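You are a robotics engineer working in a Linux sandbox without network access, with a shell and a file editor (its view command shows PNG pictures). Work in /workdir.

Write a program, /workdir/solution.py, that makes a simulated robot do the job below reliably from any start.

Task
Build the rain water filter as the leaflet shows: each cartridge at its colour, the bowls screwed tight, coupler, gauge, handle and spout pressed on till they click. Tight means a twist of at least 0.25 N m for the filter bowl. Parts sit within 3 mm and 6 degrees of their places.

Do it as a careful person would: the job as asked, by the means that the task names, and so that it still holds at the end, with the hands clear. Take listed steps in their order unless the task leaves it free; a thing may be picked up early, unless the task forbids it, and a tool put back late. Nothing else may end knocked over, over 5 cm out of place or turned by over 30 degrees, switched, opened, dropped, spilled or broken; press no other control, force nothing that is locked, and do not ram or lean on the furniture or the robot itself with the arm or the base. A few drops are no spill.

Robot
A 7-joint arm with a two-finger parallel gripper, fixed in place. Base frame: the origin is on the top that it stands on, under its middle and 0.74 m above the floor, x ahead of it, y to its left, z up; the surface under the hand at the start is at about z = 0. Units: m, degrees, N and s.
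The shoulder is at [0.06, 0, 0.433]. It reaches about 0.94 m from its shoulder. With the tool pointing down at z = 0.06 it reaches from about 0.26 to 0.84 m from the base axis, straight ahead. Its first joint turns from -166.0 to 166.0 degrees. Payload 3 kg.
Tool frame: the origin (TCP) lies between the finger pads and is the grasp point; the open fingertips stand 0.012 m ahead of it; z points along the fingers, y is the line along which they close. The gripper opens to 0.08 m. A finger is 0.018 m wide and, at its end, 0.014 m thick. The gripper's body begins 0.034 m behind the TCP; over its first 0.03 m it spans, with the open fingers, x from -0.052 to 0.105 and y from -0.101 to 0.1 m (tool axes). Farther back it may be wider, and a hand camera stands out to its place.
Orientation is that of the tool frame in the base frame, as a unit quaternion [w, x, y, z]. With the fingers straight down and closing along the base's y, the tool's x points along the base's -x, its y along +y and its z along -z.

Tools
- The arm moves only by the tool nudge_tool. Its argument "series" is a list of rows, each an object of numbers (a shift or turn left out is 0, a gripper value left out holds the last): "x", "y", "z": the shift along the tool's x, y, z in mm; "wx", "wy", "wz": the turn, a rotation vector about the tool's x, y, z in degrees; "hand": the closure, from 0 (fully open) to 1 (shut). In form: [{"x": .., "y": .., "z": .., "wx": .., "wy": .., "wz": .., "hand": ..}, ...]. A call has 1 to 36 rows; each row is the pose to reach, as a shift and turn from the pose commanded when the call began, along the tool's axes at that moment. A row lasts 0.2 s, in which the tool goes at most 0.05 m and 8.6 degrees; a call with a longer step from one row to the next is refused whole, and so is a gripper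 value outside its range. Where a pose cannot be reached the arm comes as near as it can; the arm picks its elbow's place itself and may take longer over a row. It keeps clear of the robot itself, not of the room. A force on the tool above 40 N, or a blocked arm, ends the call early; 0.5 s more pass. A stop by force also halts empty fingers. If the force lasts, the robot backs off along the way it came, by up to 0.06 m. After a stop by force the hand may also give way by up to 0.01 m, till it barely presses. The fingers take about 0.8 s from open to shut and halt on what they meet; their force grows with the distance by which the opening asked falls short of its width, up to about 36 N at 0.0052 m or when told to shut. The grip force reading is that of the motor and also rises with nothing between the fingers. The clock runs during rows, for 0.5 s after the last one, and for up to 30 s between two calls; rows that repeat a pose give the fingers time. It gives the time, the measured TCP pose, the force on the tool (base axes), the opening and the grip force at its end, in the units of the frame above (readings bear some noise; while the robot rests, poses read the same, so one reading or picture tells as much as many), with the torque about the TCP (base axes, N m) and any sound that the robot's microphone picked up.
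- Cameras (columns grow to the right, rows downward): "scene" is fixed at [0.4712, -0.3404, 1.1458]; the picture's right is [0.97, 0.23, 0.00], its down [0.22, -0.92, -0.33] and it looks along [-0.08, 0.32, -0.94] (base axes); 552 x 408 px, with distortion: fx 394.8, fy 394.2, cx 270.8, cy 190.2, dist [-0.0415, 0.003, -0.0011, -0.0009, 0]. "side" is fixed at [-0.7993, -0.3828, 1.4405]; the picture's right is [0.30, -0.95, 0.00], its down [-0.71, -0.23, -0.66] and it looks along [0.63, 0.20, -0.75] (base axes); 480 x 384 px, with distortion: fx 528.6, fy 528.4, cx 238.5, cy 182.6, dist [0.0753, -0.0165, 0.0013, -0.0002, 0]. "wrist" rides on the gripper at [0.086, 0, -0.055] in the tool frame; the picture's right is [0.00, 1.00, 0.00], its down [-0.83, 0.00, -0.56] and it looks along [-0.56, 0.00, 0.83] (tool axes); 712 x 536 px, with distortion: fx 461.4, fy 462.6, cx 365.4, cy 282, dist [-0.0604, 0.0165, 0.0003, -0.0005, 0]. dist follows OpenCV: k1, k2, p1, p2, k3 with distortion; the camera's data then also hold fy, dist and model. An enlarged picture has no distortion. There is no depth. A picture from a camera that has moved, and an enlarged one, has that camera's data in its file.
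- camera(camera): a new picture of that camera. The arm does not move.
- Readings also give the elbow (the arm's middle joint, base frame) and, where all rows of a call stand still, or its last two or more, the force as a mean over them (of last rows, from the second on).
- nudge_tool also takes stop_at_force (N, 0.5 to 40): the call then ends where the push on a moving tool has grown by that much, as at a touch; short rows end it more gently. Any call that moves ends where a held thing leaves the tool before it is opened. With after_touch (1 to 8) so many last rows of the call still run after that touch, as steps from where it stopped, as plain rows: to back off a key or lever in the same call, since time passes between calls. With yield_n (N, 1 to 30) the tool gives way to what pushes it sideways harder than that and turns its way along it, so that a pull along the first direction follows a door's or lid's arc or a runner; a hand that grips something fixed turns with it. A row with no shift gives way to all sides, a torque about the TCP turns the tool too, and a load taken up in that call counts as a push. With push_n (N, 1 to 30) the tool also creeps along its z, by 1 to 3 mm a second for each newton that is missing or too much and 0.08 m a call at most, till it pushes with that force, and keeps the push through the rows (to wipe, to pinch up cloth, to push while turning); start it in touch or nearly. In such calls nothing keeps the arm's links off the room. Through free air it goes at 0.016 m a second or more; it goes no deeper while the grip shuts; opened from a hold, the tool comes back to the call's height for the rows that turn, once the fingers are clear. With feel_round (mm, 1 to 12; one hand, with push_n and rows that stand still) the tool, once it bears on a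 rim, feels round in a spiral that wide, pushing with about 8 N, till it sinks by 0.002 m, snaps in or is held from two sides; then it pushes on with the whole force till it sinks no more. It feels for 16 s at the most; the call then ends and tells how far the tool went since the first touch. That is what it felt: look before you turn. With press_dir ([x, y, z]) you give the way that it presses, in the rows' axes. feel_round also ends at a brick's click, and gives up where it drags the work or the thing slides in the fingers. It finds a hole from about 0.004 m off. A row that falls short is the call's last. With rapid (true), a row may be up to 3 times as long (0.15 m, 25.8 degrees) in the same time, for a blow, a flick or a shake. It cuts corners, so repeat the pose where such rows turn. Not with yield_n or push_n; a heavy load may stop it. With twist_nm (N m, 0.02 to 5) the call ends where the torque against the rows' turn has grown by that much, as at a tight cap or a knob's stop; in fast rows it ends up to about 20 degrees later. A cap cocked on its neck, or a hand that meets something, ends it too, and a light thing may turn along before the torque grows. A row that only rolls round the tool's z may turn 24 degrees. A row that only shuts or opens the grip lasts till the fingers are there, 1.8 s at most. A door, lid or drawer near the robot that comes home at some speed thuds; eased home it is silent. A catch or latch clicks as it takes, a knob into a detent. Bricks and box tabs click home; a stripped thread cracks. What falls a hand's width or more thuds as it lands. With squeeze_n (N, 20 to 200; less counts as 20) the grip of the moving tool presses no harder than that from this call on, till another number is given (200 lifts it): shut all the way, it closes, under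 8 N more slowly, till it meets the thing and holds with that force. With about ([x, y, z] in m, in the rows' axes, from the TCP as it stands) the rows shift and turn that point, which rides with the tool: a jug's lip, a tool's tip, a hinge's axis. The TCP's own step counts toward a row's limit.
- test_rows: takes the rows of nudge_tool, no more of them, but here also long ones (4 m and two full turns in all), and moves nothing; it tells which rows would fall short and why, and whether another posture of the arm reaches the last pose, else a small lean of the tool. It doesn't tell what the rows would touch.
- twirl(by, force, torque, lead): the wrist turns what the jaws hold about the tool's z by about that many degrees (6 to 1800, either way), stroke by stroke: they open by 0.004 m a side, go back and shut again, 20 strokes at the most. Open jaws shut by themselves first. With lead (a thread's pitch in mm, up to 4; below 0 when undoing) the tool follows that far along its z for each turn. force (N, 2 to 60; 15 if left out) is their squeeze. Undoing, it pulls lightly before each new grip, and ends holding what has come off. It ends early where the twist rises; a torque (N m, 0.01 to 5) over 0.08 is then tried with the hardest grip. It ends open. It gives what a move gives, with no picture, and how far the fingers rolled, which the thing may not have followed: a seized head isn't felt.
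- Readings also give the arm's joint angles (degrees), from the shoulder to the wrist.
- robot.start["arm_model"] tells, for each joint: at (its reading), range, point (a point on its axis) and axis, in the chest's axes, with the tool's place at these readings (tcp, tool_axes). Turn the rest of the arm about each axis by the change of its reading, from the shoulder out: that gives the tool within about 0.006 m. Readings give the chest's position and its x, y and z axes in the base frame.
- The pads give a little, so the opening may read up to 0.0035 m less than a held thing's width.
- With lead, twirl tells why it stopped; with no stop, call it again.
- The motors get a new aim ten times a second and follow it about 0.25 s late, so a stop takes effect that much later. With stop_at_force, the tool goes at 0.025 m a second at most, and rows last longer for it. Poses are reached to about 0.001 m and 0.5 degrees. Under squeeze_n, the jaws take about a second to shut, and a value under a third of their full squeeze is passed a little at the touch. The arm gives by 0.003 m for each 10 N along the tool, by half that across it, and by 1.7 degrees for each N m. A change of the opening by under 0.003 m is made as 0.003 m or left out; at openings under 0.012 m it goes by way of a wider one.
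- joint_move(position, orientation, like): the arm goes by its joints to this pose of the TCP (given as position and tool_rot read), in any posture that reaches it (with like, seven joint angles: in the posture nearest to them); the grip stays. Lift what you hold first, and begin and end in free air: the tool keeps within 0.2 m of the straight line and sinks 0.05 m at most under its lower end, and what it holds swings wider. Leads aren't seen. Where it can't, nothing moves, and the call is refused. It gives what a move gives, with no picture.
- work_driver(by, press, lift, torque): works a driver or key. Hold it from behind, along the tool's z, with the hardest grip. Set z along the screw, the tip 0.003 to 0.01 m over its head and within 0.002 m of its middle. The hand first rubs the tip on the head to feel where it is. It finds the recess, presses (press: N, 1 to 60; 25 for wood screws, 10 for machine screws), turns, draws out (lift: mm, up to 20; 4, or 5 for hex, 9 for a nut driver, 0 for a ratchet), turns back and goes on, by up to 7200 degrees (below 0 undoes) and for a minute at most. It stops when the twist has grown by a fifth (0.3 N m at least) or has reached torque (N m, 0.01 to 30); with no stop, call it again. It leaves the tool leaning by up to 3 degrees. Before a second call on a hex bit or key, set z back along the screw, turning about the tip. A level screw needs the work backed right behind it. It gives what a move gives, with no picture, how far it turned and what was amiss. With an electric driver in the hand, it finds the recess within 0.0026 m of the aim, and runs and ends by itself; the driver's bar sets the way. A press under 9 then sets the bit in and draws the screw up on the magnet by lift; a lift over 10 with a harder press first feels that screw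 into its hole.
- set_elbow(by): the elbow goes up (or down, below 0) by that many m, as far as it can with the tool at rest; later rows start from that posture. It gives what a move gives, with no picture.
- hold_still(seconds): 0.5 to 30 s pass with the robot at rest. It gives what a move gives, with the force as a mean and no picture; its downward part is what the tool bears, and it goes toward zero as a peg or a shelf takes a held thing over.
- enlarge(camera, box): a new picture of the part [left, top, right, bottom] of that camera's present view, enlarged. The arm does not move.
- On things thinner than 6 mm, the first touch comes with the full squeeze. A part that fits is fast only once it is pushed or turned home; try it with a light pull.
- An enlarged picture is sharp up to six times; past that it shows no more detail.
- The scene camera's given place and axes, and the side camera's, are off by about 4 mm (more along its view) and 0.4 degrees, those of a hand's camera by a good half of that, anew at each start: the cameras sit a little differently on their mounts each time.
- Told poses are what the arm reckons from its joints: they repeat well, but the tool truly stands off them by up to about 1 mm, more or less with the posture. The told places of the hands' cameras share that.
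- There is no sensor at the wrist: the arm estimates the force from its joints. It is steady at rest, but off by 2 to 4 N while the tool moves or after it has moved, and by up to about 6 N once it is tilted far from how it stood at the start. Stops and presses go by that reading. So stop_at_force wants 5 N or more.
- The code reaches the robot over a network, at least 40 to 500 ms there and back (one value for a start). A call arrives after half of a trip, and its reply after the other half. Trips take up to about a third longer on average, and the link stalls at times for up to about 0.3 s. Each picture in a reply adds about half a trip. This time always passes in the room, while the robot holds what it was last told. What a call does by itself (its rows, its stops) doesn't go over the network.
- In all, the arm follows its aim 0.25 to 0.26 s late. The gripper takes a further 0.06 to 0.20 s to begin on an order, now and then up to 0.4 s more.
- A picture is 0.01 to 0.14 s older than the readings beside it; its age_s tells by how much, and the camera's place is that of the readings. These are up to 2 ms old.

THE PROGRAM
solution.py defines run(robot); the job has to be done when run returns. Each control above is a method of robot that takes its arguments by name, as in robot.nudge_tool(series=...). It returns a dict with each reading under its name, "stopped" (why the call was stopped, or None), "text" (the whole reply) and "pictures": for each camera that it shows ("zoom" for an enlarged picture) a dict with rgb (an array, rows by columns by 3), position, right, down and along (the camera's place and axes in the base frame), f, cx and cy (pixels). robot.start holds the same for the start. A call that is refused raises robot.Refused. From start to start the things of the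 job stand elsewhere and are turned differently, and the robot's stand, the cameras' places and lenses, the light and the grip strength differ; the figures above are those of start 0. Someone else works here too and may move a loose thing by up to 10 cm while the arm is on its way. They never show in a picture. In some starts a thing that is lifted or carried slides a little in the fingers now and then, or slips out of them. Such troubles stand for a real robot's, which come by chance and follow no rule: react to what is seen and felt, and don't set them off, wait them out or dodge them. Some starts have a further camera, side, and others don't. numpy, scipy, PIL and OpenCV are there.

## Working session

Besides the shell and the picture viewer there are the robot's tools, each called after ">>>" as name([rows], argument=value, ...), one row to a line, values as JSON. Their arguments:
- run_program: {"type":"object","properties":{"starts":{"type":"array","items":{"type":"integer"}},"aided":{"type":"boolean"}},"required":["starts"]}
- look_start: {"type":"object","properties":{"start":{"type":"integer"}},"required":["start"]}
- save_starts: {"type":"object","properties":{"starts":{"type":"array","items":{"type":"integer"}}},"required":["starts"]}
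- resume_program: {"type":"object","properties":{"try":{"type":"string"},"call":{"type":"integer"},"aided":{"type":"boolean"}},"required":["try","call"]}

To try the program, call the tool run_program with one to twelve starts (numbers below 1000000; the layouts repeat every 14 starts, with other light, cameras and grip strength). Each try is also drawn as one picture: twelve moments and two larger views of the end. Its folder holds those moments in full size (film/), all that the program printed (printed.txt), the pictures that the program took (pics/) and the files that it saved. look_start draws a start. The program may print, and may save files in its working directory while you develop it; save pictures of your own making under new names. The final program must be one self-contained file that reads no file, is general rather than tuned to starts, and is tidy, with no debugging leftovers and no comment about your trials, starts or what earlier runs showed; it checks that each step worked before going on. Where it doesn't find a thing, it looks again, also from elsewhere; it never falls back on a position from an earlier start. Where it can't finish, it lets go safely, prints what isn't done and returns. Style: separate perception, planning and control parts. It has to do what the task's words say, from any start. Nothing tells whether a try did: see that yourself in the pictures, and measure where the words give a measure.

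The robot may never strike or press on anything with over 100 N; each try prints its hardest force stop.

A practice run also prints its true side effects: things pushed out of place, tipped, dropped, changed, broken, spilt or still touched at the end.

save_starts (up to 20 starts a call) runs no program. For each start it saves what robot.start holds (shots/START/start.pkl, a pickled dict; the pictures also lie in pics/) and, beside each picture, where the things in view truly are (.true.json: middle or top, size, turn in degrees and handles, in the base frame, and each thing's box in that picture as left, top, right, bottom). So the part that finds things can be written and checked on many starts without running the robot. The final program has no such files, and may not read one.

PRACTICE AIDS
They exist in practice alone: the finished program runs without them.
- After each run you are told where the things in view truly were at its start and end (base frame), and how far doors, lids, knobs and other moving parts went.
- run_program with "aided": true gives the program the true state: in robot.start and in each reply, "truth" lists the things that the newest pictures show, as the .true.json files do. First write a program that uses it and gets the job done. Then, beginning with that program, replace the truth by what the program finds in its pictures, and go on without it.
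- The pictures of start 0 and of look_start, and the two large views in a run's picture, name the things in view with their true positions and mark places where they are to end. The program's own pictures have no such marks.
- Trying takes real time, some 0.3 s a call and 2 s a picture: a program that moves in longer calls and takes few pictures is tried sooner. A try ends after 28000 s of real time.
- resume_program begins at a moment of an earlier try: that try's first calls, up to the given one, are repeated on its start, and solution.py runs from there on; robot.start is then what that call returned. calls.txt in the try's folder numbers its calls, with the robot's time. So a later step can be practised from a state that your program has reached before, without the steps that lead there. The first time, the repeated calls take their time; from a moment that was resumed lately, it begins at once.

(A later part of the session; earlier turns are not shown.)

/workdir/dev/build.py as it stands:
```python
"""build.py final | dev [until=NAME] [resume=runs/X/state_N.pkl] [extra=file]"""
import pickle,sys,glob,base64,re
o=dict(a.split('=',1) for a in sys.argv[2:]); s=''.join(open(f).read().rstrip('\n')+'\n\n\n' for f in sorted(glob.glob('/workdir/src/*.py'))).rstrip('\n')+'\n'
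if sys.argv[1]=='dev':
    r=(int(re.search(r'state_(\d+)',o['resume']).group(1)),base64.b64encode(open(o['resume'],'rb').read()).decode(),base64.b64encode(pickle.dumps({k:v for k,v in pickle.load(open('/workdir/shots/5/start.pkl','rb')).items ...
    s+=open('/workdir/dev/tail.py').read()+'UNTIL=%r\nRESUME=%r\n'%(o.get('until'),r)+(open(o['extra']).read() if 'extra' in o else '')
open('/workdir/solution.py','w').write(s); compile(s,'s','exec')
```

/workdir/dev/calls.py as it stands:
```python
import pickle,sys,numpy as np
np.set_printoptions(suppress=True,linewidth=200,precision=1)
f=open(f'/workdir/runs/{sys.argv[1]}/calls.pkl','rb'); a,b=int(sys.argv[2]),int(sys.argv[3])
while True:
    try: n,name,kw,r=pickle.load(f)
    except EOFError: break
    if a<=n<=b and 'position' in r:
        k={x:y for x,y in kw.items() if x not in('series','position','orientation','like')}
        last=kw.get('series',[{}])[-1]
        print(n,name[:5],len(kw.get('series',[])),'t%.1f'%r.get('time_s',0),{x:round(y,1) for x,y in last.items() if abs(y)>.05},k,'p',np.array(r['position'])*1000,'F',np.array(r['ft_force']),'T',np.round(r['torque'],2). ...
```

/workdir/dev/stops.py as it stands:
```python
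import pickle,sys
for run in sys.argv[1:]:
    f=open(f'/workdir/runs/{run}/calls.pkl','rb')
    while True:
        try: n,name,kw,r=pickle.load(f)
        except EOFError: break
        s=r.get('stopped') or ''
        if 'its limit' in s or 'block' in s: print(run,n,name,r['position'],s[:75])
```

```bash
cd /workdir && grep -n -v "find_again\|fit_held\|correction\|refused\|enter cost\|study" runs/039_start76/log.txt | sed -n '1,400p' | cut -c1-170 | grep -n -i -B3 -A3 "setback\|: it\|40 N" | head -120
```

```text
22-100: 267  641 height_at seal -0.6
23-101: 267  641 ===== seal 1 [977 MB]
24-105: 277  657 shut gap 4.4 force 41.0
25:111: 287  684 nudge_tool STOP stopped in row 28: the force on the tool passed its limit at 40 N (the None F [-0.3, -0.4, -0.2] p [0.472, 0.1329, 0.0701]
26-113: 290  689 height_at seal 12.6
27-116: 297  697 nudge_tool STOP stopped in row 15: the force on the tool changed by as much as was ask None F [-0.3, -0.3, -1.3] p [0.4466, 0.1407, 0.0698]
28-117: 307  711 press limit 30.0 load [-4.9 -2.2 30.1] over floor 6.4
--
37-144: 359  810 press limit 12.0 load [-2.4  1.3 13.9] over floor 6.5
38-146: 363  815 height_at cartridge -1.6
39-147: 363  815 ===== cartridge 1 [977 MB]
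40:150: 366  820 >> cartridge 1: it is not where it was
41-151: 367  822 ===== cartridge 1 [977 MB]
42-153: 369  824 find_parts missing []
43-159: 378  840 shut gap 37.6 force 41.5
--
62-216: 511 1067 shut gap 57.9 force 41.0
63-222: 522 1091 nudge_tool STOP stopped in row 25: the force on the tool changed by as much as was ask None F [2.5, -0.1, 0.2] p [0.3158, 0.0025, 0.1755]
64-223: 524 1093 press limit 8.0 load [ 2.  -1.7  9.4] over floor 2.4
65:224: 525 1097 nudge_tool STOP stopped in row 3: it sank and bears again, or is held from two sides;  None F [0.1, -0.9, 1.7] p [0.3151, 0.0033, 0.1685]
66:226: 527 1099 >> bowl 3: it does not go in
67-227: 528 1100 nudge_tool STOP stopped in row 1: the force on the tool changed by as much as was aske None F [1.2, -0.2, -1.8] p [0.3151, 0.0034, 0.1687]
68-228: 529 1108 ===== bowl 3 [977 MB]
69-234: 536 1124 nudge_tool STOP stopped in row 29: the force on the tool changed by as much as was ask None F [0.4, -0.8, 2.1] p [0.315, 0.0032, 0.1688]
--
186-406: 827 1737 ===== gauge [977 MB]
187-410: 840 1760 shut gap 8.1 force 41.0
188-415: 855 1796 nudge_tool STOP stopped in row 19: the force on the tool changed by as much as was ask None F [2.1, -0.9, -0.8] p [0.1625, -0.5018, 0.0303]
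189:419: 867 1811 >> gauge: it is not where it was
190-420: 868 1813 ===== gauge [977 MB]
191-422: 873 1819 find_parts missing []
192-428: 887 1835 shut gap 38.9 force 40.8
```

```bash
cd /workdir && python dev/calls.py 039_start76 281 292 140; sed -n '/^ 277 /,/^ 297 /p' runs/039_start76/log.txt | cut -c1-200; python dev/stops.py 036_start4{2,3,4,5,6,8,9} 037_* 038_* 039_* 2>&1 | tail -30
```

```text
281 joint 0 t610.4 {} {} p [472.6 134.2 161.5] F [-0.3  0.4  0.5] T [0.05, -0.03, -0.02] gap 4.4  
284 nudge 11 t615.2 {'x': 1.0, 'y': 0.1, 'z': 65.0, 'wz': 0.3} {'stop_at_force': 11.0} p [472.5 133.2  97. ] F [-0.1  0.3  0.9] T [-0.03, -0.07, -0.07] gap 4.4  
286 nudge 2 t617.1 {'x': 0.4, 'y': 0.2, 'z': 0.7, 'wy': -0.1, 'wz': -0.3} {'stop_at_force': 11.0} p [472.2 132.9  96.1] F [-0.2  0.1  0.3] T [0.07, -0.09, -0.04] gap 4.4  
287 nudge 30 t623.3 {'y': 0.1, 'z': 28.8, 'wy': -0.1, 'wz': 0.1} {'stop_at_force': 6.0} p [472.  132.9  70.1] F [-0.3 -0.4 -0.2] T [0.14, -0.08, 0.04] gap 4.4 stopped in row 28: the force on the tool passed its limit at 40 N (the readings are from after the stop); the commanded pose is now the meas 
288 nudge 1 t624.5 {'hand': 0.9} {} p [472.  132.9  70. ] F [ 0.1 -0.1 -0.7] T [0.12, -0.01, -0.01] gap 8.8  
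289 nudge 10 t629.2 {'y': -0.3, 'z': -92.0} {'stop_at_force': 25.0} p [471.8 132.7 162.1] F [-0.4 -0.7 -0.7] T [0.14, -0.07, -0.03] gap 8.8  
291 nudge 1 t631.9 {'hand': 0.4} {} p [471.7 132.7 162. ] F [-0.5 -0.7 -0.8] T [0.14, -0.08, -0.03] gap 52.4  
292 joint 0 t633.1 {} {} p [614.7 190.1 324.4] F [ 0.3  0.6 -1.6] T [-0.04, -0.07, 0.01] gap 52.4  
 277  657 shut gap 4.4 force 41.0
 282  668 enter cost 0.0 tilt 0 w 5 pitch 0 p [472. 134.  70.] q [ 18.  15.  -0. 149.   0.  16. -57.]
 283  670 fit_held seal 0.81 d [0.1 0.4 0.5] [-0.2 -0.  -0. ]
 283  670 correction manifold [ 0.1  -1.14 -0.87] [ 0.04  0.   -0.03]
 285  676 fit_held seal 0.79 d [-0.3  0.1 -0.1] [ 0.  -0.1  0. ]
 285  676 correction manifold [-0.12 -1.13 -1.03] [ 0.17 -0.06 -0.06]
 287  684 nudge_tool STOP stopped in row 28: the force on the tool passed its limit at 40 N (the None F [-0.3, -0.4, -0.2] p [0.472, 0.1329, 0.0701]
 290  688 correction manifold [ 0.13 -0.94 -0.41] [ 0.02  0.03 -0.02]
 290  689 height_at seal 12.6
 294  692 enter cost 0.4 tilt 0 w 52 pitch 0 p [446. 141.  56.] q [ 20.  13.  -0. 153.   0.  14. -25.]
 295  693 correction manifold [-0.04 -1.2  -0.52] [-0.05 -0.09 -0.05]
 297  697 nudge_tool STOP stopped in row 15: the force on the tool changed by as much as was ask None F [-0.3, -0.3, -1.3] p [0.4466, 0.1407, 0.0698]
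036_start45 335 nudge_tool [0.2181, 0.0277, 0.1621] stopped in row 3: the force on the tool passed its limit at 43 N (the readi
036_start49 204 nudge_tool [0.2152, 0.2147, 0.0668] stopped in row 2: the force on the tool passed its limit at 41 N (the readi
Traceback (most recent call last):
  File "/workdir/dev/stops.py", line 3, in <module>
    f=open(f'/workdir/runs/{run}/calls.pkl','rb')
FileNotFoundError: [Errno 2] No such file or directory: '/workdir/runs/037_*/calls.pkl'
```

```bash
cd /workdir && python dev/build.py dev && python -c "import ast;ast.parse(open('solution.py').read())" && wc -l solution.py
```

```text
2959 solution.py
```

>>> run_program(starts=[73,74,75,77,79,81])

```text
start 73: the program ran to its end; ended at 1938 s after 951 calls; force stops 0; side effects: none; picture: runs/040_start73/film.png
truly, at the start (base frame, m): bowl seal middle [0.347, 0.209, 0.018], turned -92.0 degrees; mesh cartridge middle [0.306, 0.388, 0.045], turned 124.0 degrees; cartridge plug middle [0.237, -0.136, 0.014], turned 172.0 degrees; bowl seal middle [0.344, 0.114, 0.018], turned -92.0 degrees; sediment cartridge middle [0.303, 0.494, 0.045], turned -170.0 degrees; cartridge plug middle [0.407, -0.221, 0.014], turned -176.0 degrees; bowl seal middle [0.341, 0.019, 0.018], turned -92.0 degrees; carbon cartridge middle [0.136, 0.398, 0.045], turned 122.0 degrees; cartridge plug middle [0.363, -0.344, 0.014], turned -120.0 degrees; inlet strainer middle [0.318, -0.068, 0.014], turned 28.0 degrees; filter bowl middle [-0.034, 0.501, 0.029], turned 101.0 degrees; filter bowl middle [0.206, 0.481, 0.065], turned -69.0 degrees; filter bowl middle [0.251, 0.637, 0.029], turned 51.0 degrees; hose coupler middle [0.231, -0.242, 0.062], turned -111.0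 degrees; pressure gauge middle [0.151, -0.279, 0.028], turned -111.0 degrees; tap handle middle [0.13, -0.337, 0.041], turned -111.0 degrees
truly, at the end (base frame, m): bowl seal middle [0.214, 0.214, 0.042], turned -111.0 degrees; mesh cartridge middle [0.215, 0.216, 0.103], turned 150.0 degrees; cartridge plug middle [0.214, 0.119, 0.152], turned -48.0 degrees; bowl seal middle [0.215, 0.12, 0.042], turned -45.0 degrees; sediment cartridge middle [0.214, 0.12, 0.103], turned 156.0 degrees; cartridge plug middle [0.215, 0.024, 0.152], turned -139.0 degrees; bowl seal middle [0.214, 0.025, 0.042], turned 11.0 degrees; carbon cartridge middle [0.215, 0.024, 0.103], turned -29.0 degrees; cartridge plug middle [0.215, 0.215, 0.152], turned -16.0 degrees; inlet strainer middle [0.243, 0.3, 0.076], turned 91.0 degrees; filter bowl middle [0.215, 0.12, 0.11], turned -137.0 degrees; filter bowl middle [0.215, 0.025, 0.11], turned 32.0 degrees; filter bowl middle [0.215, 0.215, 0.11], turned -122.0 degrees; hose coupler middle [0.243, 0.3, 0.087], turned 28.0 degrees; pressure gauge middle [0.187, 0.3, 0.061], turned -91.0 degrees; tap handle middle [0.245, -0.048, 0.068], turned -90.0 degrees
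plug 2: it lies otherwise than it seemed
plug 2: it lies otherwise than it seemed
The filter is built.

start 74: the program ran to its end; ended at 1842 s after 820 calls; force stops 2, the hardest at 41 N; side effects: none; picture: runs/040_start74/film.png
truly, at the start (base frame, m): bowl seal middle [0.512, 0.045, 0.018], turned -135.0 degrees; mesh cartridge middle [0.575, 0.121, 0.045], turned -112.0 degrees; cartridge plug middle [0.322, -0.165, 0.014], turned 64.0 degrees; bowl seal middle [0.445, -0.023, 0.018], turned -135.0 degrees; sediment cartridge middle [0.628, 0.212, 0.045], turned -161.0 degrees; cartridge plug middle [0.239, 0.068, 0.014], turned -138.0 degrees; bowl seal middle [0.378, -0.09, 0.018], turned -135.0 degrees; carbon cartridge middle [0.479, 0.328, 0.045], turned 58.0 degrees; cartridge plug middle [0.181, 0.027, 0.014], turned 85.0 degrees; inlet strainer middle [0.451, -0.133, 0.014], turned 86.0 degrees; filter bowl middle [0.586, 0.452, 0.029], turned -118.0 degrees; filter bowl middle [0.657, 0.328, 0.065], turned -110.0 degrees; filter bowl middle [0.771, 0.4, 0.029], turned 101.0 degrees; hose coupler middle [0.245, -0.241, 0.062], turned -140.0 degrees; pressure gauge middle [0.157, -0.234, 0.028], turned -140.0 degrees; tap handle middle [0.11, -0.274, 0.041], turned -140.0 degrees
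truly, at the end (base frame, m): bowl seal middle [0.446, 0.141, 0.042], turned 98.0 degrees; mesh cartridge middle [0.445, 0.141, 0.103], turned -45.0 degrees; cartridge plug middle [0.445, 0.142, 0.152], turned 169.0 degrees; bowl seal middle [0.378, 0.074, 0.042], turned -98.0 degrees; sediment cartridge middle [0.379, 0.075, 0.103], turned -8.0 degrees; cartridge plug middle [0.312, 0.006, 0.153], turned 7.0 degrees; bowl seal middle [0.31, 0.007, 0.042], turned -61.0 degrees; carbon cartridge middle [0.311, 0.007, 0.103], turned 37.0 degrees; cartridge plug middle [0.379, 0.075, 0.152], turned -129.0 degrees; inlet strainer middle [0.526, 0.182, 0.076], turned 121.0 degrees; filter bowl middle [0.378, 0.074, 0.11], turned -167.0 degrees; filter bowl middle [0.311, 0.007, 0.11], turned 94.0 degrees; filter bowl middle [0.445, 0.142, 0.11], turned -166.0 degrees; hose coupler middle [0.525, 0.182, 0.087], turned -76.0 degrees; pressure gauge middle [0.486, 0.221, 0.061], turned -137.0 degrees; tap handle middle [0.281, -0.066, 0.068], turned -135.0 degrees
bowl 2: it does not go in
bowl 2: it is held fast
bowl 2: it is held fast
The filter is built.

start 75: the program ran to its end; ended at 2103 s after 906 calls; force stops 1, the hardest at 40 N; side effects: none; picture: runs/040_start75/film.png
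truly, at the start (base frame, m): bowl seal middle [0.527, 0.055, 0.018], turned -139.0 degrees; mesh cartridge middle [0.584, 0.287, 0.045], turned -158.0 degrees; cartridge plug middle [0.253, 0.089, 0.014], turned -51.0 degrees; bowl seal middle [0.456, -0.008, 0.018], turned -139.0 degrees; sediment cartridge middle [0.613, 0.202, 0.045], turned 117.0 degrees; cartridge plug middle [0.369, -0.202, 0.014], turned -10.0 degrees; bowl seal middle [0.384, -0.071, 0.018], turned -139.0 degrees; carbon cartridge middle [0.377, 0.299, 0.045], turned -43.0 degrees; cartridge plug middle [0.271, -0.223, 0.014], turned 158.0 degrees; inlet strainer middle [0.035, -0.349, 0.014], turned 8.0 degrees; filter bowl middle [0.575, 0.441, 0.029], turned 138.0 degrees; filter bowl middle [0.697, 0.362, 0.065], turned -141.0 degrees; filter bowl middle [0.8, 0.289, 0.029], turned -19.0 degrees; hose coupler middle [0.206, -0.243, 0.062], turned -132.0 degrees; pressure gauge middle [0.119, -0.247, 0.028], turned -132.0 degrees; tap handle middle [0.077, -0.293, 0.041], turned -132.0 degrees
truly, at the end (base frame, m): bowl seal middle [0.446, 0.142, 0.042], turned 159.0 degrees; mesh cartridge middle [0.445, 0.142, 0.103], turned 174.0 degrees; cartridge plug middle [0.312, 0.007, 0.152], turned 110.0 degrees; bowl seal middle [0.378, 0.074, 0.042], turned -115.0 degrees; sediment cartridge middle [0.378, 0.075, 0.103], turned -177.0 degrees; cartridge plug middle [0.378, 0.075, 0.152], turned 15.0 degrees; bowl seal middle [0.31, 0.007, 0.042], turned -125.0 degrees; carbon cartridge middle [0.311, 0.008, 0.103], turned -78.0 degrees; cartridge plug middle [0.445, 0.142, 0.152], turned -89.0 degrees; filter bowl middle [0.311, 0.007, 0.11], turned 102.0 degrees; filter bowl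 middle [0.378, 0.074, 0.11], turned -144.0 degrees; filter bowl middle [0.445, 0.142, 0.11], turned 149.0 degrees; hose coupler middle [0.525, 0.182, 0.087], turned -88.0 degrees; pressure gauge middle [0.486, 0.221, 0.061], turned -135.0 degrees; tap handle middle [0.281, -0.066, 0.068], turned -135.0 degrees; swan neck spout middle [0.212, -0.017, 0.123], turned -134.0 degrees
bowl 1: it does not go in
gauge: it has slipped out of the fingers
The filter is built.

start 77: the program ran to its end; ended at 2228 s after 999 calls; force stops 1, the hardest at 40 N; side effects: none; picture: runs/040_start77/film.png
truly, at the start (base frame, m): bowl seal middle [0.349, 0.141, 0.018], turned -95.0 degrees; mesh cartridge middle [0.287, 0.466, 0.045], turned 130.0 degrees; cartridge plug middle [0.414, -0.208, 0.014], turned -113.0 degrees; bowl seal middle [0.34, 0.046, 0.018], turned -95.0 degrees; sediment cartridge middle [0.211, 0.435, 0.045], turned -147.0 degrees; cartridge plug middle [0.247, -0.123, 0.014], turned 128.0 degrees; bowl seal middle [0.331, -0.049, 0.018], turned -95.0 degrees; carbon cartridge middle [0.076, 0.329, 0.045], turned 131.0 degrees; cartridge plug middle [0.368, -0.322, 0.014], turned 23.0 degrees; inlet strainer middle [0.254, -0.31, 0.014], turned -175.0 degrees; filter bowl middle [0.041, 0.484, 0.029], turned -150.0 degrees; filter bowl middle [0.211, 0.583, 0.029], turned 49.0 degrees; filter bowl middle [0.439, 0.414, 0.065], turned -102.0 degrees; hose coupler middle [0.232, -0.246, 0.062], turned -111.0 degrees; pressure gauge middle [0.152, -0.283, 0.028], turned -111.0 degrees; tap handle middle [0.13, -0.341, 0.041], turned -111.0 degrees
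truly, at the end (base frame, m): bowl seal middle [0.215, 0.12, 0.042], turned -45.0 degrees; mesh cartridge middle [0.215, 0.216, 0.103], turned 131.0 degrees; cartridge plug middle [0.214, 0.025, 0.152], turned -70.0 degrees; bowl seal middle [0.214, 0.024, 0.042], turned -47.0 degrees; sediment cartridge middle [0.214, 0.12, 0.103], turned 118.0 degrees; cartridge plug middle [0.214, 0.215, 0.152], turned -103.0 degrees; bowl seal middle [0.214, 0.214, 0.042], turned 41.0 degrees; carbon cartridge middle [0.214, 0.025, 0.103], turned 71.0 degrees; cartridge plug middle [0.213, 0.12, 0.152], turned 90.0 degrees; filter bowl middle [0.215, 0.12, 0.11], turned -116.0 degrees; filter bowl middle [0.215, 0.215, 0.11], turned -123.0 degrees; filter bowl middle [0.215, 0.025, 0.11], turned 25.0 degrees; hose coupler middle [0.243, 0.3, 0.087], turned 44.0 degrees; pressure gauge middle [0.187, 0.3, 0.061], turned -90.0 degrees; tap handle middle [0.245, -0.048, 0.068], turned -90.0 degrees; swan neck spout middle [0.165, -0.074, 0.123], turned -63.0 degrees
bowl 2: it is not where it was
The filter is built.

start 79: the program ran to its end; ended at 2016 s after 949 calls; force stops 0; side effects: none; picture: runs/040_start79/film.png
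truly, at the start (base frame, m): bowl seal middle [0.34, 0.239, 0.018], turned -91.0 degrees; mesh cartridge middle [0.263, 0.363, 0.045], turned 11.0 degrees; cartridge plug middle [0.246, -0.135, 0.014], turned -38.0 degrees; bowl seal middle [0.339, 0.144, 0.018], turned -91.0 degrees; sediment cartridge middle [0.369, 0.358, 0.045], turned -34.0 degrees; cartridge plug middle [0.316, -0.219, 0.014], turned -169.0 degrees; bowl seal middle [0.337, 0.049, 0.018], turned -91.0 degrees; carbon cartridge middle [0.117, 0.332, 0.045], turned -1.0 degrees; cartridge plug middle [0.408, -0.263, 0.014], turned 11.0 degrees; inlet strainer middle [0.353, -0.116, 0.014], turned 116.0 degrees; filter bowl middle [0.079, 0.605, 0.029], turned 18.0 degrees; filter bowl middle [0.233, 0.498, 0.029], turned 81.0 degrees; filter bowl middle [0.417, 0.566, 0.029], turned 147.0 degrees; hose coupler middle [0.261, -0.226, 0.062], turned -100.0 degrees; pressure gauge middle [0.19, -0.277, 0.028], turned -100.0 degrees; tap handle middle [0.179, -0.338, 0.041], turned -100.0 degrees
truly, at the end (base frame, m): bowl seal middle [0.214, 0.214, 0.042], turned 87.0 degrees; mesh cartridge middle [0.215, 0.215, 0.103], turned 7.0 degrees; cartridge plug middle [0.215, 0.025, 0.152], turned 66.0 degrees; bowl seal middle [0.215, 0.12, 0.042], turned -67.0 degrees; sediment cartridge middle [0.214, 0.12, 0.103], turned -55.0 degrees; cartridge plug middle [0.214, 0.12, 0.152], turned -156.0 degrees; bowl seal middle [0.215, 0.025, 0.042], turned 48.0 degrees; carbon cartridge middle [0.215, 0.025, 0.103], turned -96.0 degrees; cartridge plug middle [0.214, 0.215, 0.152], turned 81.0 degrees; inlet strainer middle [0.243, 0.299, 0.076], turned -58.0 degrees; filter bowl middle [0.215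, 0.215, 0.11], turned -136.0 degrees; filter bowl middle [0.215, 0.025, 0.11], turned 162.0 degrees; filter bowl middle [0.215, 0.12, 0.11], turned -137.0 degrees; hose coupler middle [0.243, 0.3, 0.087], turned 1.0 degrees; pressure gauge middle [0.187, 0.3, 0.061], turned -90.0 degrees; tap handle middle [0.245, -0.048, 0.068], turned -90.0 degrees
spout: it lies otherwise than it seemed
The filter is built.

start 81: the program ran to its end; ended at 2061 s after 823 calls; force stops 0; side effects: none; picture: runs/040_start81/film.png
truly, at the start (base frame, m): bowl seal middle [0.598, 0.113, 0.018], turned -133.0 degrees; mesh cartridge middle [0.678, 0.21, 0.045], turned 88.0 degrees; cartridge plug middle [0.319, -0.26, 0.014], turned 119.0 degrees; bowl seal middle [0.533, 0.043, 0.018], turned -133.0 degrees; sediment cartridge middle [0.724, 0.343, 0.045], turned -31.0 degrees; cartridge plug middle [0.227, -0.035, 0.014], turned -122.0 degrees; bowl seal middle [0.469, -0.026, 0.018], turned -133.0 degrees; carbon cartridge middle [0.609, 0.38, 0.045], turned 42.0 degrees; cartridge plug middle [0.26, 0.122, 0.014], turned -76.0 degrees; inlet strainer middle [0.424, -0.194, 0.014], turned 100.0 degrees; filter bowl middle [0.55, 0.475, 0.029], turned 154.0 degrees; filter bowl middle [0.798, 0.412, 0.029], turned -45.0 degrees; filter bowl middle [0.864, 0.273, 0.029], turned 77.0 degrees; hose coupler middle [0.294, -0.127, 0.062], turned -111.0 degrees; pressure gauge middle [0.214, -0.163, 0.028], turned -111.0 degrees; tap handle middle [0.192, -0.221, 0.041], turned -111.0 degrees
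truly, at the end (base frame, m): bowl seal middle [0.517, 0.213, 0.042], turned -40.0 degrees; mesh cartridge middle [0.516, 0.212, 0.103], turned 132.0 degrees; cartridge plug middle [0.516, 0.211, 0.152], turned -2.0 degrees; bowl seal middle [0.45, 0.145, 0.042], turned -72.0 degrees; sediment cartridge middle [0.448, 0.145, 0.103], turned 135.0 degrees; cartridge plug middle [0.448, 0.144, 0.152], turned -39.0 degrees; bowl seal middle [0.381, 0.078, 0.042], turned 12.0 degrees; carbon cartridge middle [0.382, 0.077, 0.103], turned 34.0 degrees; cartridge plug middle [0.383, 0.077, 0.152], turned 3.0 degrees; inlet strainer middle [0.596, 0.253, 0.076], turned -133.0 degrees; filter bowl middle [0.382, 0.078, 0.11], turned 117.0 degrees; filter bowl middle [0.516, 0.212, 0.11], turned -108.0 degrees; filter bowl middle [0.449, 0.145, 0.11], turned -19.0 degrees; hose coupler middle [0.596, 0.253, 0.087], turned -61.0 degrees; pressure gauge middle [0.556, 0.292, 0.061], turned -135.0 degrees; tap handle middle [0.351, 0.005, 0.068], turned -135.0 degrees
The filter is built.
```

```bash
cd /workdir; python dev/stops.py 040_start74 040_start75 040_start77; for s in 74 75; do grep -n ">>" runs/040_start$s/log.txt; done; grep -B14 -A22 "bowl 2: it does not go in" runs/040_start74/log.txt | cut -c1-175
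```

```text
040_start74 183 nudge_tool [0.3733, 0.0742, 0.0586] stopped in row 2: the force on the tool passed its limit at 40 N (the readi
040_start74 188 nudge_tool [0.373, 0.0745, 0.0586] stopped in row 3: the force on the tool passed its limit at 41 N (the readi
040_start75 466 nudge_tool [0.4446, 0.142, 0.1651] stopped in row 2: the force on the tool passed its limit at 40 N (the readi
040_start77 766 nudge_tool [0.2135, 0.2125, 0.1656] stopped in row 3: the force on the tool passed its limit at 40 N (the readi
255: 512 1025 >> bowl 2: it does not go in
266: 528 1047 >> bowl 2: it is held fast
275: 540 1064 >> bowl 2: it is held fast
433: 820 1623 >> The filter is built.
332: 654 1360 >> bowl 1: it does not go in
413: 808 1672 >> gauge: it has slipped out of the fingers
466: 906 1875 >> The filter is built.
 491  986 find_again bowl [616.6 509.5  29.6] d [1.  0.6 0.7] tilt 89
 493  989 find_again bowl [616.  508.7  29.6] d [-0.5 -0.8 -0.1] tilt 90
 495  991 shut gap 58.0 force 28.0
 501 1001 enter cost 1.5 tilt 60 w 59 pitch 60 p [384.  76. 166.] q [ 15.  10.  -1. 125.  -1. 105.  -1.]
 502 1002 fit_held bowl 0.53 d [1.1 2.  4.6] [-0.4  2.3 -0.7]
 502 1002 correction manifold [ 1.01 -0.05 -0.32] [ 0.   -0.12  0.04]
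 504 1008 fit_held bowl 0.63 d [1.5 0.2 2.6] [-0.1  1.2 -0.1]
 504 1008 correction manifold [0.94 0.28 0.25] [0.09 0.02 0.03]
 506 1010 fit_held bowl 0.61 d [-0.1 -0.9 -0.2] [0.2 0.1 0.3]
 506 1010 correction manifold [ 0.81 -0.1  -0.03] [-0.   -0.01 -0.08]
 508 1017 nudge_tool STOP stopped in row 25: the force on the tool changed by as much as was ask None F [2.0, -1.8, 0.1] p [0.3846, 0.0758, 0.1748]
 510 1018 press limit 8.0 load [ 1.4 -0.2  9.6] over floor 3.3
 511 1024 nudge_tool STOP stopped in row 3: it sank and bears again, or is held from two sides;  None F [2.4, -0.6, 1.0] p [0.3825, 0.0754, 0.1674]
 512 1025 fit_held bowl 0.50 d [4.3 0.  5.6] [-0.1  4.5 -0.1]
 512 1025 >> bowl 2: it does not go in
 513 1026 nudge_tool STOP stopped in row 2: the force on the tool changed by as much as was aske None F [2.3, -0.5, 0.6] p [0.3824, 0.0754, 0.1675]
 514 1027 nudge_tool STOP stopped in row 2: the force on the tool changed by as much as was aske None F [2.2, -0.6, -0.2] p [0.3824, 0.0754, 0.1675]
 516 1031 ===== bowl 2 [746 MB]
 518 1033 enter cost 0.4 tilt 19 w 59 pitch 15 p [381.  75. 168.] q [ 15. -19.  -4. 151.   2.  67.  11.]
 519 1034 find_again bowl [377.7  75.5  54.9] d [6.4 2.3 3. ] tilt 1
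 521 1037 find_again bowl [377.6  75.6  54.9] d [-0.   0.1  0. ] tilt 1
 523 1040 shut gap 57.4 force 27.9
 524 1041 nudge_tool STOP stopped in row 3: the force on the tool changed by as much as was aske None F [1.2, -1.7, 1.6] p [0.3784, 0.0744, 0.1739]
 525 1042 nudge_tool STOP stopped in row 2: the force on the tool changed by as much as was aske None F [0.9, -1.2, 1.5] p [0.3777, 0.0741, 0.1749]
 526 1043 nudge_tool STOP stopped in row 2: the force on the tool changed by as much as was aske None F [1.8, -1.0, -1.5] p [0.3777, 0.0741, 0.175]
 528 1047 >> bowl 2: it is held fast
 528 1047 ===== bowl 2 [746 MB]
 530 1048 enter cost 0.2 tilt 15 w 59 pitch 15 p [377.  74. 172.] q [ 14. -23.  -1. 155.  -1.  63.  -1.]
 531 1049 find_again bowl [376.3  74.2  57.9] d [ 0.6  0.1 -0.2] tilt 0
 533 1054 find_again bowl [376.2  74.   57.7] d [-0.1 -0.2 -0.2] tilt 0
 535 1057 shut gap 58.3 force 28.2
 536 1058 nudge_tool STOP stopped in row 3: the force on the tool changed by as much as was aske None F [-2.7, 0.2, 5.9] p [0.3764, 0.0737, 0.1739]
 537 1059 nudge_tool STOP stopped in row 2: the force on the tool changed by as much as was aske None F [-1.6, -0.5, -2.4] p [0.3763, 0.0736, 0.1744]
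 538 1061 nudge_tool STOP stopped in row 2: the force on the tool changed by as much as was aske None F [-1.8, -0.5, -2.7] p [0.3763, 0.0736, 0.1746]
 540 1064 >> bowl 2: it is held fast
 540 1064 ===== bowl 2 [746 MB]
 541 1065 correction manifold [ 0.28 -0.2   0.18] [ 0.03 -0.04 -0.03]
```

```bash
cd /workdir && grep -B11 -A14 "bowl 1: it does not go in" runs/040_start75/log.txt | cut -c1-165; echo; grep -B11 -A14 "bowl 3: it does not go in" runs/039_start76/log.txt | cut -c1-165
```

```text
 637 1322 find_again bowl [740.6 309.   29.9] d [ 0.2  0.  -0.3] tilt 90
 639 1325 shut gap 57.1 force 39.7
 644 1337 enter cost 2.5 tilt 90 w 59 pitch 90 p [448. 141. 120.] q [  2.  42.   4.  98.  26. 126.  19.]
 645 1338 fit_held bowl 0.46 d [-3.1  0.6 -3.4] [-0.  -1.4 -0. ]
 645 1339 correction manifold [0. 0. 0.] [0. 0. 0.]
 647 1345 fit_held bowl 0.48 d [ 0.1 -0.3 -1.1] [ 0.  -0.6  0. ]
 647 1345 correction manifold [0. 0. 0.] [0. 0. 0.]
 649 1351 nudge_tool STOP stopped in row 25: the force on the tool changed by as much as was ask None F [0.1, -1.3, 4.3] p [0.4471, 0.1415, 0.1289]
 652 1354 press limit 8.0 load [-2.4 -0.7  7.3] over floor 3.2
 653 1358 nudge_tool STOP stopped in row 3: it sank and bears again, or is held from two sides;  None F [0.0, -1.7, 5.5] p [0.4494, 0.1403, 0.1222]
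 654 1360 fit_held bowl 0.46 d [-0.8  0.5 -2.9] [-0.  -2.9 -0. ]
 654 1360 >> bowl 1: it does not go in
 655 1362 nudge_tool STOP stopped in row 2: the force on the tool changed by as much as was aske None F [2.1, -0.9, 4.9] p [0.449, 0.1404, 0.1222]
 656 1363 nudge_tool STOP stopped in row 2: the force on the tool changed by as much as was aske None F [0.4, -0.5, 3.9] p [0.4489, 0.1404, 0.1222]
 658 1368 ===== bowl 1 [843 MB]
 659 1369 correction manifold [0. 0. 0.] [0. 0. 0.]
 659 1369 height_at bowl None
 663 1373 correction manifold [-0.07 -0.36 -0.23] [ 0.    0.09 -0.04]
 663 1373 height_at bowl 6.8
 666 1380 enter cost 1.6 tilt 0 w 59 pitch 0 p [445. 142. 158.] q [  14.   -1.    6.  154.    0.   27. -145.]
 667 1381 correction manifold [0. 0. 0.] [0. 0. 0.]
 669 1385 shut gap 57.3 force 20.2
 670 1394 twist 150 False Tz 0.11 F [ 1.4 -5.6  4.7] off [ 0.2 -0.3]
 672 1399 twist -150 False Tz -0.05 F [ 0.1 -1.2  0.6] off [-0.3  0.5]
 673 1400 shut gap 58.2 force 18.9
 674 1406 twist 150 False Tz 0.05 F [-1.8 -4.3  3.4] off [ 0.3 -0.3]

 509 1064 find_again bowl [827.8 167.8  28.8] d [ 1.1 -0.6 -1. ] tilt 90
 511 1067 shut gap 57.9 force 41.0
 517 1078 enter cost 1.4 tilt 60 w 59 pitch 60 p [315.   3. 166.] q [-37.  -7.  19. 147.  24.  97.  15.]
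 518 1079 fit_held bowl 0.49 d [-1.2  0.8  4.1] [-0.2  1.6 -0.4]
 518 1079 correction manifold [ 0.87 -0.31  0.17] [ 0.06 -0.07 -0.21]
 520 1085 fit_held bowl 0.60 d [ 0.2  0.1 -0.3] [0. 0. 0.]
 520 1085 correction manifold [ 0.52 -0.7   0.12] [ 0.18 -0.15 -0.19]
 522 1091 nudge_tool STOP stopped in row 25: the force on the tool changed by as much as was ask None F [2.5, -0.1, 0.2] p [0.3158, 0.0025, 0.1755]
 524 1093 press limit 8.0 load [ 2.  -1.7  9.4] over floor 2.4
 525 1097 nudge_tool STOP stopped in row 3: it sank and bears again, or is held from two sides;  None F [0.1, -0.9, 1.7] p [0.3151, 0.0033, 0.1685]
 526 1098 fit_held bowl 0.44 d [ 7.4 -0.  10.4] [-0.   6.6 -0.1]
 527 1099 >> bowl 3: it does not go in
 528 1100 nudge_tool STOP stopped in row 1: the force on the tool changed by as much as was aske None F [1.2, -0.2, -1.8] p [0.3151, 0.0034, 0.1687]
 529 1108 ===== bowl 3 [977 MB]
 531 1110 enter cost 1.1 tilt 52 w 59 pitch 52 p [315.   4. 170.] q [-18. -13.   1. 151.  22.  91.  19.]
 532 1111 fit_held bowl 0.53 d [ -7.4  -0.7 -10.8] [ 0.3 -6.5  0.5]
 532 1111 correction manifold [ 1.09 -0.09  0.1 ] [ 0.04 -0.04 -0.15]
 534 1117 fit_held bowl 0.63 d [ 0.  -0.7  0.6] [0.1 0.1 0.1]
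 534 1118 correction manifold [ 0.96 -0.32  0.2 ] [ 0.12 -0.05 -0.11]
 536 1124 nudge_tool STOP stopped in row 29: the force on the tool changed by as much as was ask None F [0.4, -0.8, 2.1] p [0.315, 0.0032, 0.1688]
 539 1127 press limit 8.0 load [-1.5 -2.2  6.1] over floor 5.0
 545 1137 correction manifold [ 1.46 -0.59 -0.21] [ 0.   -0.1  -0.14]
 545 1137 height_at bowl 4.5
 548 1158 enter cost 4.1 tilt 30 w 59 pitch 30 p [312.   7. 158.] q [  1. -14.  11. 166. -17.  54. -21.]
 549 1159 correction manifold [-0.14  0.3   0.1 ] [ 0.05 -0.01 -0.01]
 551 1163 shut gap 58.3 force 20.8
```

```bash
cd /workdir && grep -n "class Seat" -A75 src/c_kit.py | cut -c1-170; sed -n '/^def fit_held_bowl/,/^class Scene/p' src/g_scene.py
```

```text
189:class Seat:
190-    """Where a part goes, in the manifold's frame.
191-
192-    Heights are in mm: that of its foot when it is home, when it meets the seat's mouth, and when it is let go.
193-    The pushes (N) are tried in turn to set it.
194-    """
195-
196-    def __init__(self, name, kind, place, home, mouth, let_go=None, pushes=(30.0, 36.0), clicks=False, yaw=0.0):
197-        self.name, self.kind, self.pushes, self.clicks = name, kind, pushes, clicks
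198-        self.pose = Pose((*place, home / 1000), turn(Z, yaw))
199-        self.depth, self.proud = (mouth - home) / 1000, ((let_go or home) - home) / 1000
200-
201-
202-def on_bosses(kind, *heights, **more):
203-    return [Seat(f"{kind.name} {number}", kind, (x, 0), *heights, **more) for number, x in enumerate(BOSS_X, 1)]
204-
205-
206-SEAL_SEATS, CARTRIDGE_SEATS = on_bosses(SEAL, 40, 58, 58), on_bosses(CARTRIDGE, 58, 76, pushes=(12.0, 30.0))
207-PLUG_SEATS, BOWL_SEATS = on_bosses(PLUG, 138, 148), on_bosses(BOWL, 45, 58, 52, pushes=(8.0,))
208-STRAINER_SEAT = Seat("strainer", STRAINER, INLET, 62, 72)
209-LEAFLET = [SEAL_SEATS, CARTRIDGE_SEATS, PLUG_SEATS, BOWL_SEATS, [STRAINER_SEAT],
210-           [Seat("coupler", COUPLER, INLET, 50, 74, clicks=True), Seat("gauge", GAUGE, GAUGE_PORT, 42, 58, clicks=True, yaw=180)],
211-           [Seat("spout", SPOUT, SPOUT_PORT, 44, 62, clicks=True, yaw=90), Seat("handle", HANDLE, TAP_STEM, 52, 64, clicks=True)]]
def fit_held_bowl(view, pose, tool):
    """Where a bowl sits in the fingers. What shows through its glass misleads, so a great shift needs strong proof."""
    eye = pose.inverse()(view.pose.p)
    shape = BOWL_END_ON if np.hypot(*eye[:2]) < 0.04 and eye[2] > 0.14 else BOWL.shape
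    fits = {EdgeFitter([view], shape, pose, doubt((slide, 0.0005, slide), (0.4, swing, 0.4)), tool).run(2000): handicap
            for slide, swing, handicap in ((0.0015, 2, 0.0), (0.003, 5, 0.02), (0.008, 15, 0.15))}
    return max(fits, key=lambda fit: fit.support - fits[fit])


def fit_held(view, part, tool):
    """Where a part sits in the fingers: it may have slid along the pads, most of all lengthwise, and turned between them."""
    def fit_about(pose, slide, swing, tries):
        return EdgeFitter([view], shape, pose, doubt((slide, 0.0005, slide), (twist, swing, twist)), tool).run(tries)

    def evidence(fit):
        """The edges that are met, less those that are not. Edges across the part tell the most about a slide."""
        sighting = Sighting(view, shape, fit.pose, (), 0.0003)
        across = np.minimum(np.abs(unit(sighting.slope) @ fit.pose.axis) / 0.4, 1) ** 2
        return (1 + 1.5 * across) @ (sighting.trust(0.0) - 0.35), len(across)

    if part.kind is BOWL:
        return fit_held_bowl(view, part.pose, tool)
    shape, twist = part.kind.shape, 0.7 if part.kind.round else 2.5
    low, high = shape.bounds[:, 2] - part.pose.inverse()(tool.p)[2]
    fits = [fit_about(part.pose, 0.0015, 2.0, 500), fit_about(part.pose, 0.006, 10.0, 4000)]
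    fits += [fit_about(part.pose.ahead(-slid), 0.002, 3.0, 500)
             for slid in steps(-0.048, 0.048, 0.006) if low - 0.004 < slid < high + 0.008 and abs(slid) > 0.004]
    sums, counts = np.array([evidence(fit) for fit in fits]).T
    merits = sums / (counts.max() + 6) + 0.4 * np.array([fit.support for fit in fits])
    fit = fit_about(fits[merits.argmax()].pose, 0.003, 5.0, 1500) if merits.max() > merits[0] + 0.055 else fits[0]
    return Fit(dial_turned(view, fit.pose), fit.support) if part.kind is GAUGE else fit


class Scene:
```

```bash
cd /workdir && python dev/calls.py 040_start74 174 192 44; sed -n '/^ 16[0-9] /,/^ 20[0-9] /p' runs/040_start74/log.txt | cut -c1-150;  python dev/calls.py 040_start75 461 469 44; python dev/calls.py 040_start77 761 769 44
```

```text
174 nudge 3 t392.2 {'x': 0.5, 'z': 1.9} {} p [374.6  74.2  71.8] F [-1.3  0.3  6.1] T [-0.04, 0.06, -0.07] gap 52.6  
175 nudge 4 t393.6 {'x': 0.4, 'z': 2.9} {} p [374.6  74.2  71. ] F [-0.2  0.8 11.6] T [-0.03, 0.03, -0.04] gap 52.6  
176 nudge 4 t395.0 {'x': 0.4, 'z': 2.9} {} p [374.9  74.4  68.5] F [-0.6  1.2 12.1] T [0.04, -0.01, 0.01] gap 52.6  
177 nudge 4 t396.4 {'x': 0.4, 'z': 2.9} {} p [374.5  74.2  65.8] F [ 0.5 -0.4 15.1] T [0.11, 0.02, -0.04] gap 52.6  
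178 nudge 4 t397.8 {'x': 0.4, 'z': 2.9} {} p [374.5  74.2  65.4] F [-1.6  0.5 22.3] T [0.14, 0.03, -0.01] gap 52.6  
179 nudge 4 t399.2 {'x': 0.3, 'z': 2.4} {} p [374.2  74.4  65.3] F [-2.4 -3.3 28. ] T [0.05, 0.04, 0.05] gap 52.6  
180 nudge 2 t400.2 {'y': 0.1, 'z': 0.8} {} p [374.2  74.3  65.1] F [-4.2  0.  31.6] T [0.15, 0.05, 0.01] gap 52.6  
181 nudge 3 t401.4 {'z': 1.5} {} p [374.5  74.4  64.5] F [-2.5 -2.5 33.5] T [0.06, -0.02, 0.06] gap 52.6  
182 nudge 2 t402.4 {'x': 0.1, 'z': 0.9} {} p [374.5  74.4  64.1] F [-2.6 -3.  34.1] T [0.07, -0.06, 0.06] gap 52.6  
183 nudge 2 t403.9 {'y': 0.1, 'z': 0.8} {} p [373.3  74.2  58.6] F [ 0.3 -0.2  2. ] T [0.06, 0.22, -0.03] gap 52.6 stopped in row 2: the force on the tool pass 
184 nudge 3 t405.1 {'x': 0.5, 'z': 1.9} {} p [373.3  74.2  58.4] F [-0.9 -0.2  6.2] T [0.03, 0.23, -0.03] gap 52.6  
185 nudge 4 t406.5 {'x': 0.4, 'z': 2.9} {} p [373.3  74.2  58.2] F [-3.6 -0.7 16.3] T [0.0, 0.21, -0.03] gap 52.6  
186 nudge 4 t407.9 {'x': 0.3, 'z': 3.0} {} p [373.2  74.2  58.1] F [-4.1 -0.6 25.5] T [-0.02, 0.17, -0.03] gap 52.6  
187 nudge 4 t409.3 {'x': 0.2, 'z': 3.0} {} p [373.   74.3  58.1] F [-5.8 -0.6 32.4] T [-0.05, 0.18, -0.03] gap 52.6  
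188 nudge 3 t410.5 {'x': -0.2, 'z': 1.4} {} p [373.   74.5  58.6] F [-0.1 -0.5  5. ] T [0.11, 0.14, -0.02] gap 52.6 stopped in row 3: the force on the tool pass 
189 nudge 4 t411.9 {'x': 0.4, 'z': 2.9} {} p [373.1  74.5  58.3] F [-1.9 -0.3 10.9] T [0.06, 0.14, 0.02] gap 52.6  
190 nudge 4 t413.3 {'x': 0.4, 'z': 2.9} {} p [373.   74.5  58.2] F [-2.6 -0.3 20.4] T [0.05, 0.1, 0.03] gap 52.6  
191 nudge 4 t414.7 {'x': 0.4, 'z': 2.9} {} p [373.   74.5  58.1] F [-5.3 -0.6 30.4] T [0.06, 0.07, -0.02] gap 52.6  
192 nudge 3 t415.9 {'z': 1.9} {} p [373.   74.5  58. ] F [-4.8 -0.2 36. ] T [0.05, 0.04, -0.02] gap 52.6  
 161  428 fit_held seal 0.85 d [ 0.2 -0.3  0.3] [0.1 0.  0. ]
 161  429 correction manifold [0.08 0.14 0.14] [0.04 0.03 0.03]
 163  435 nudge_tool STOP stopped in row 30: the force on the tool changed by as much as was ask None F [0.7, 0.0, -0.4] p [0.4028, 0.0875, 0.0706]
 166  438 correction manifold [-0.02 -0.    0.21] [ 0.01 -0.02  0.  ]
 166  438 height_at seal 13.5
 170  443 enter cost 0.7 tilt 15 w 52 pitch 15 p [373.  75.  58.] q [  10.    6.    3.  160.    6.   29. -173.]
 171  444 correction manifold [ 0.79 -0.4   0.16] [ 0.1   0.08 -0.04]
 173  447 nudge_tool STOP stopped in row 14: the force on the tool changed by as much as was ask None F [0.2, 0.5, 0.7] p [0.3746, 0.0742, 0.072]
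 180  454 press limit 30.0 load [-4.5  0.1 32. ] over floor 12.5
 183  457 nudge_tool STOP stopped in row 2: the force on the tool passed its limit at 40 N (the  None F [0.3, -0.2, 2.0] p [0.3733, 0.0742, 0.0586]
 188  462 nudge_tool STOP stopped in row 3: the force on the tool passed its limit at 41 N (the  None F [-0.1, -0.5, 5.0] p [0.373, 0.0745, 0.0586]
 193  468 press limit 36.0 load [-4.9  0.  36.6] over floor 5.4
 198  475 correction manifold [ 0.73 -0.34  0.22] [ 0.09  0.11 -0.01]
 198  475 height_at seal -0.1
 198  475 ===== seal 1 [746 MB]
 202  478 enter cost 0.2 tilt 0 w 5 pitch 0 p [537.  34.  28.] q [  4.  20.   0. 141.  -0.  20. -61.]
461 nudge 3 t961.6 {'z': 2.0} {} p [443.4 141.4 165.1] F [-1.9 -0.2  8.6] T [0.0, 0.03, 0.09] gap 13.0  
462 nudge 4 t963.2 {'z': 3.0} {} p [444.1 141.5 164.8] F [-4.  -2.  16.7] T [-0.02, 0.15, 0.08] gap 13.0  
463 nudge 4 t964.8 {'x': -0.1, 'y': 0.1, 'z': 3.0} {} p [444.  141.5 164.7] F [-5.8 -2.9 24.1] T [0.09, 0.0, 0.07] gap 13.0  
464 nudge 4 t966.4 {'x': -0.2, 'y': 0.3, 'z': 3.0} {} p [444.2 141.4 164.7] F [-7.   0.8 31.1] T [-0.24, 0.08, 0.08] gap 13.0  
465 nudge 4 t968.0 {'x': -0.4, 'y': 0.1, 'z': 2.7} {} p [444.6 141.7 164.7] F [-7.5 -3.3 36.2] T [-0.24, 0.15, 0.09] gap 13.0  
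466 nudge 3 t969.1 {'x': -0.4, 'y': 0.4, 'z': 1.2} {} p [444.6 142.  165.1] F [-1.   0.8  3.5] T [0.08, 0.03, 0.14] gap 13.0 stopped in row 2: the force on the tool pass 
467 nudge 1 t970.3 {'hand': 0.7} {} p [444.9 142.1 164.6] F [-1.5 -0.6  4.9] T [0.27, -0.1, 0.05] gap 23.1  
468 nudge 9 t974.7 {'x': 1.4, 'y': -0.3, 'z': -80.0} {'stop_at_force': 25.0} p [444.6 142.1 244.3] F [ 1.3 -1.3  1.4] T [0.09, 0.16, 0.03] gap 23.1  
762 nudge 2 t1651.0 {'x': -0.5, 'y': -0.3, 'z': -0.4, 'wx': 0.3, 'wy': 1.1, 'wz': -0.1} {'stop_at_force': 11.0} p [213.4 214.  215.5] F [-0.7  0.1 -1.8] T [-0.51, -0.08, -0.08] gap 57.7  
763 nudge 29 t1656.8 {'x': -48.4, 'z': 18.2, 'wx': -0.2, 'wy': 0.1, 'wz': 0.1} {'stop_at_force': 6.0} p [212.7 213.2 172.8] F [-0.3  0.6  1.6] T [-0.35, -0.17, 0.25] gap 57.7 stopped in row 25: the force on the tool cha 
764 nudge 2 t1658.0 {'x': -0.8, 'z': 0.6} {} p [212.8 213.4 172.8] F [-0.1  0.7  5.3] T [-0.45, -0.11, 0.27] gap 57.7  
765 nudge 2 t1659.1 {'x': -0.3, 'z': 0.2} {} p [212.8 213.4 172.8] F [-0.1  0.6  5.3] T [-0.44, -0.11, 0.27] gap 57.7  
766 nudge 3 t1664.3 {} {'push_n': 8.0, 'feel_round': 4.0, 'press_dir': [-0.9408094701646192, 0.0005982883749967582, 0.3389353668468201]} p [213.5 212.5 165.6] F [-0.2  0.1  5. ] T [-0.1, -0.2, -0.03] gap 58.0 stopped in row 3: the force on the tool pass 
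768 nudge 2 t1666.1 {'x': -0.3, 'z': 0.2} {} p [213.5 212.5 165.6] F [-0.3 -0.5  3.2] T [-0.33, -0.17, -0.05] gap 58.0  
769 nudge 2 t1667.3 {'x': 0.6, 'y': -0.1, 'z': -0.4} {} p [213.5 212.5 165.6] F [-0.2  0.5 -5.3] T [-0.64, -0.03, 0.07] gap 58.0  
```

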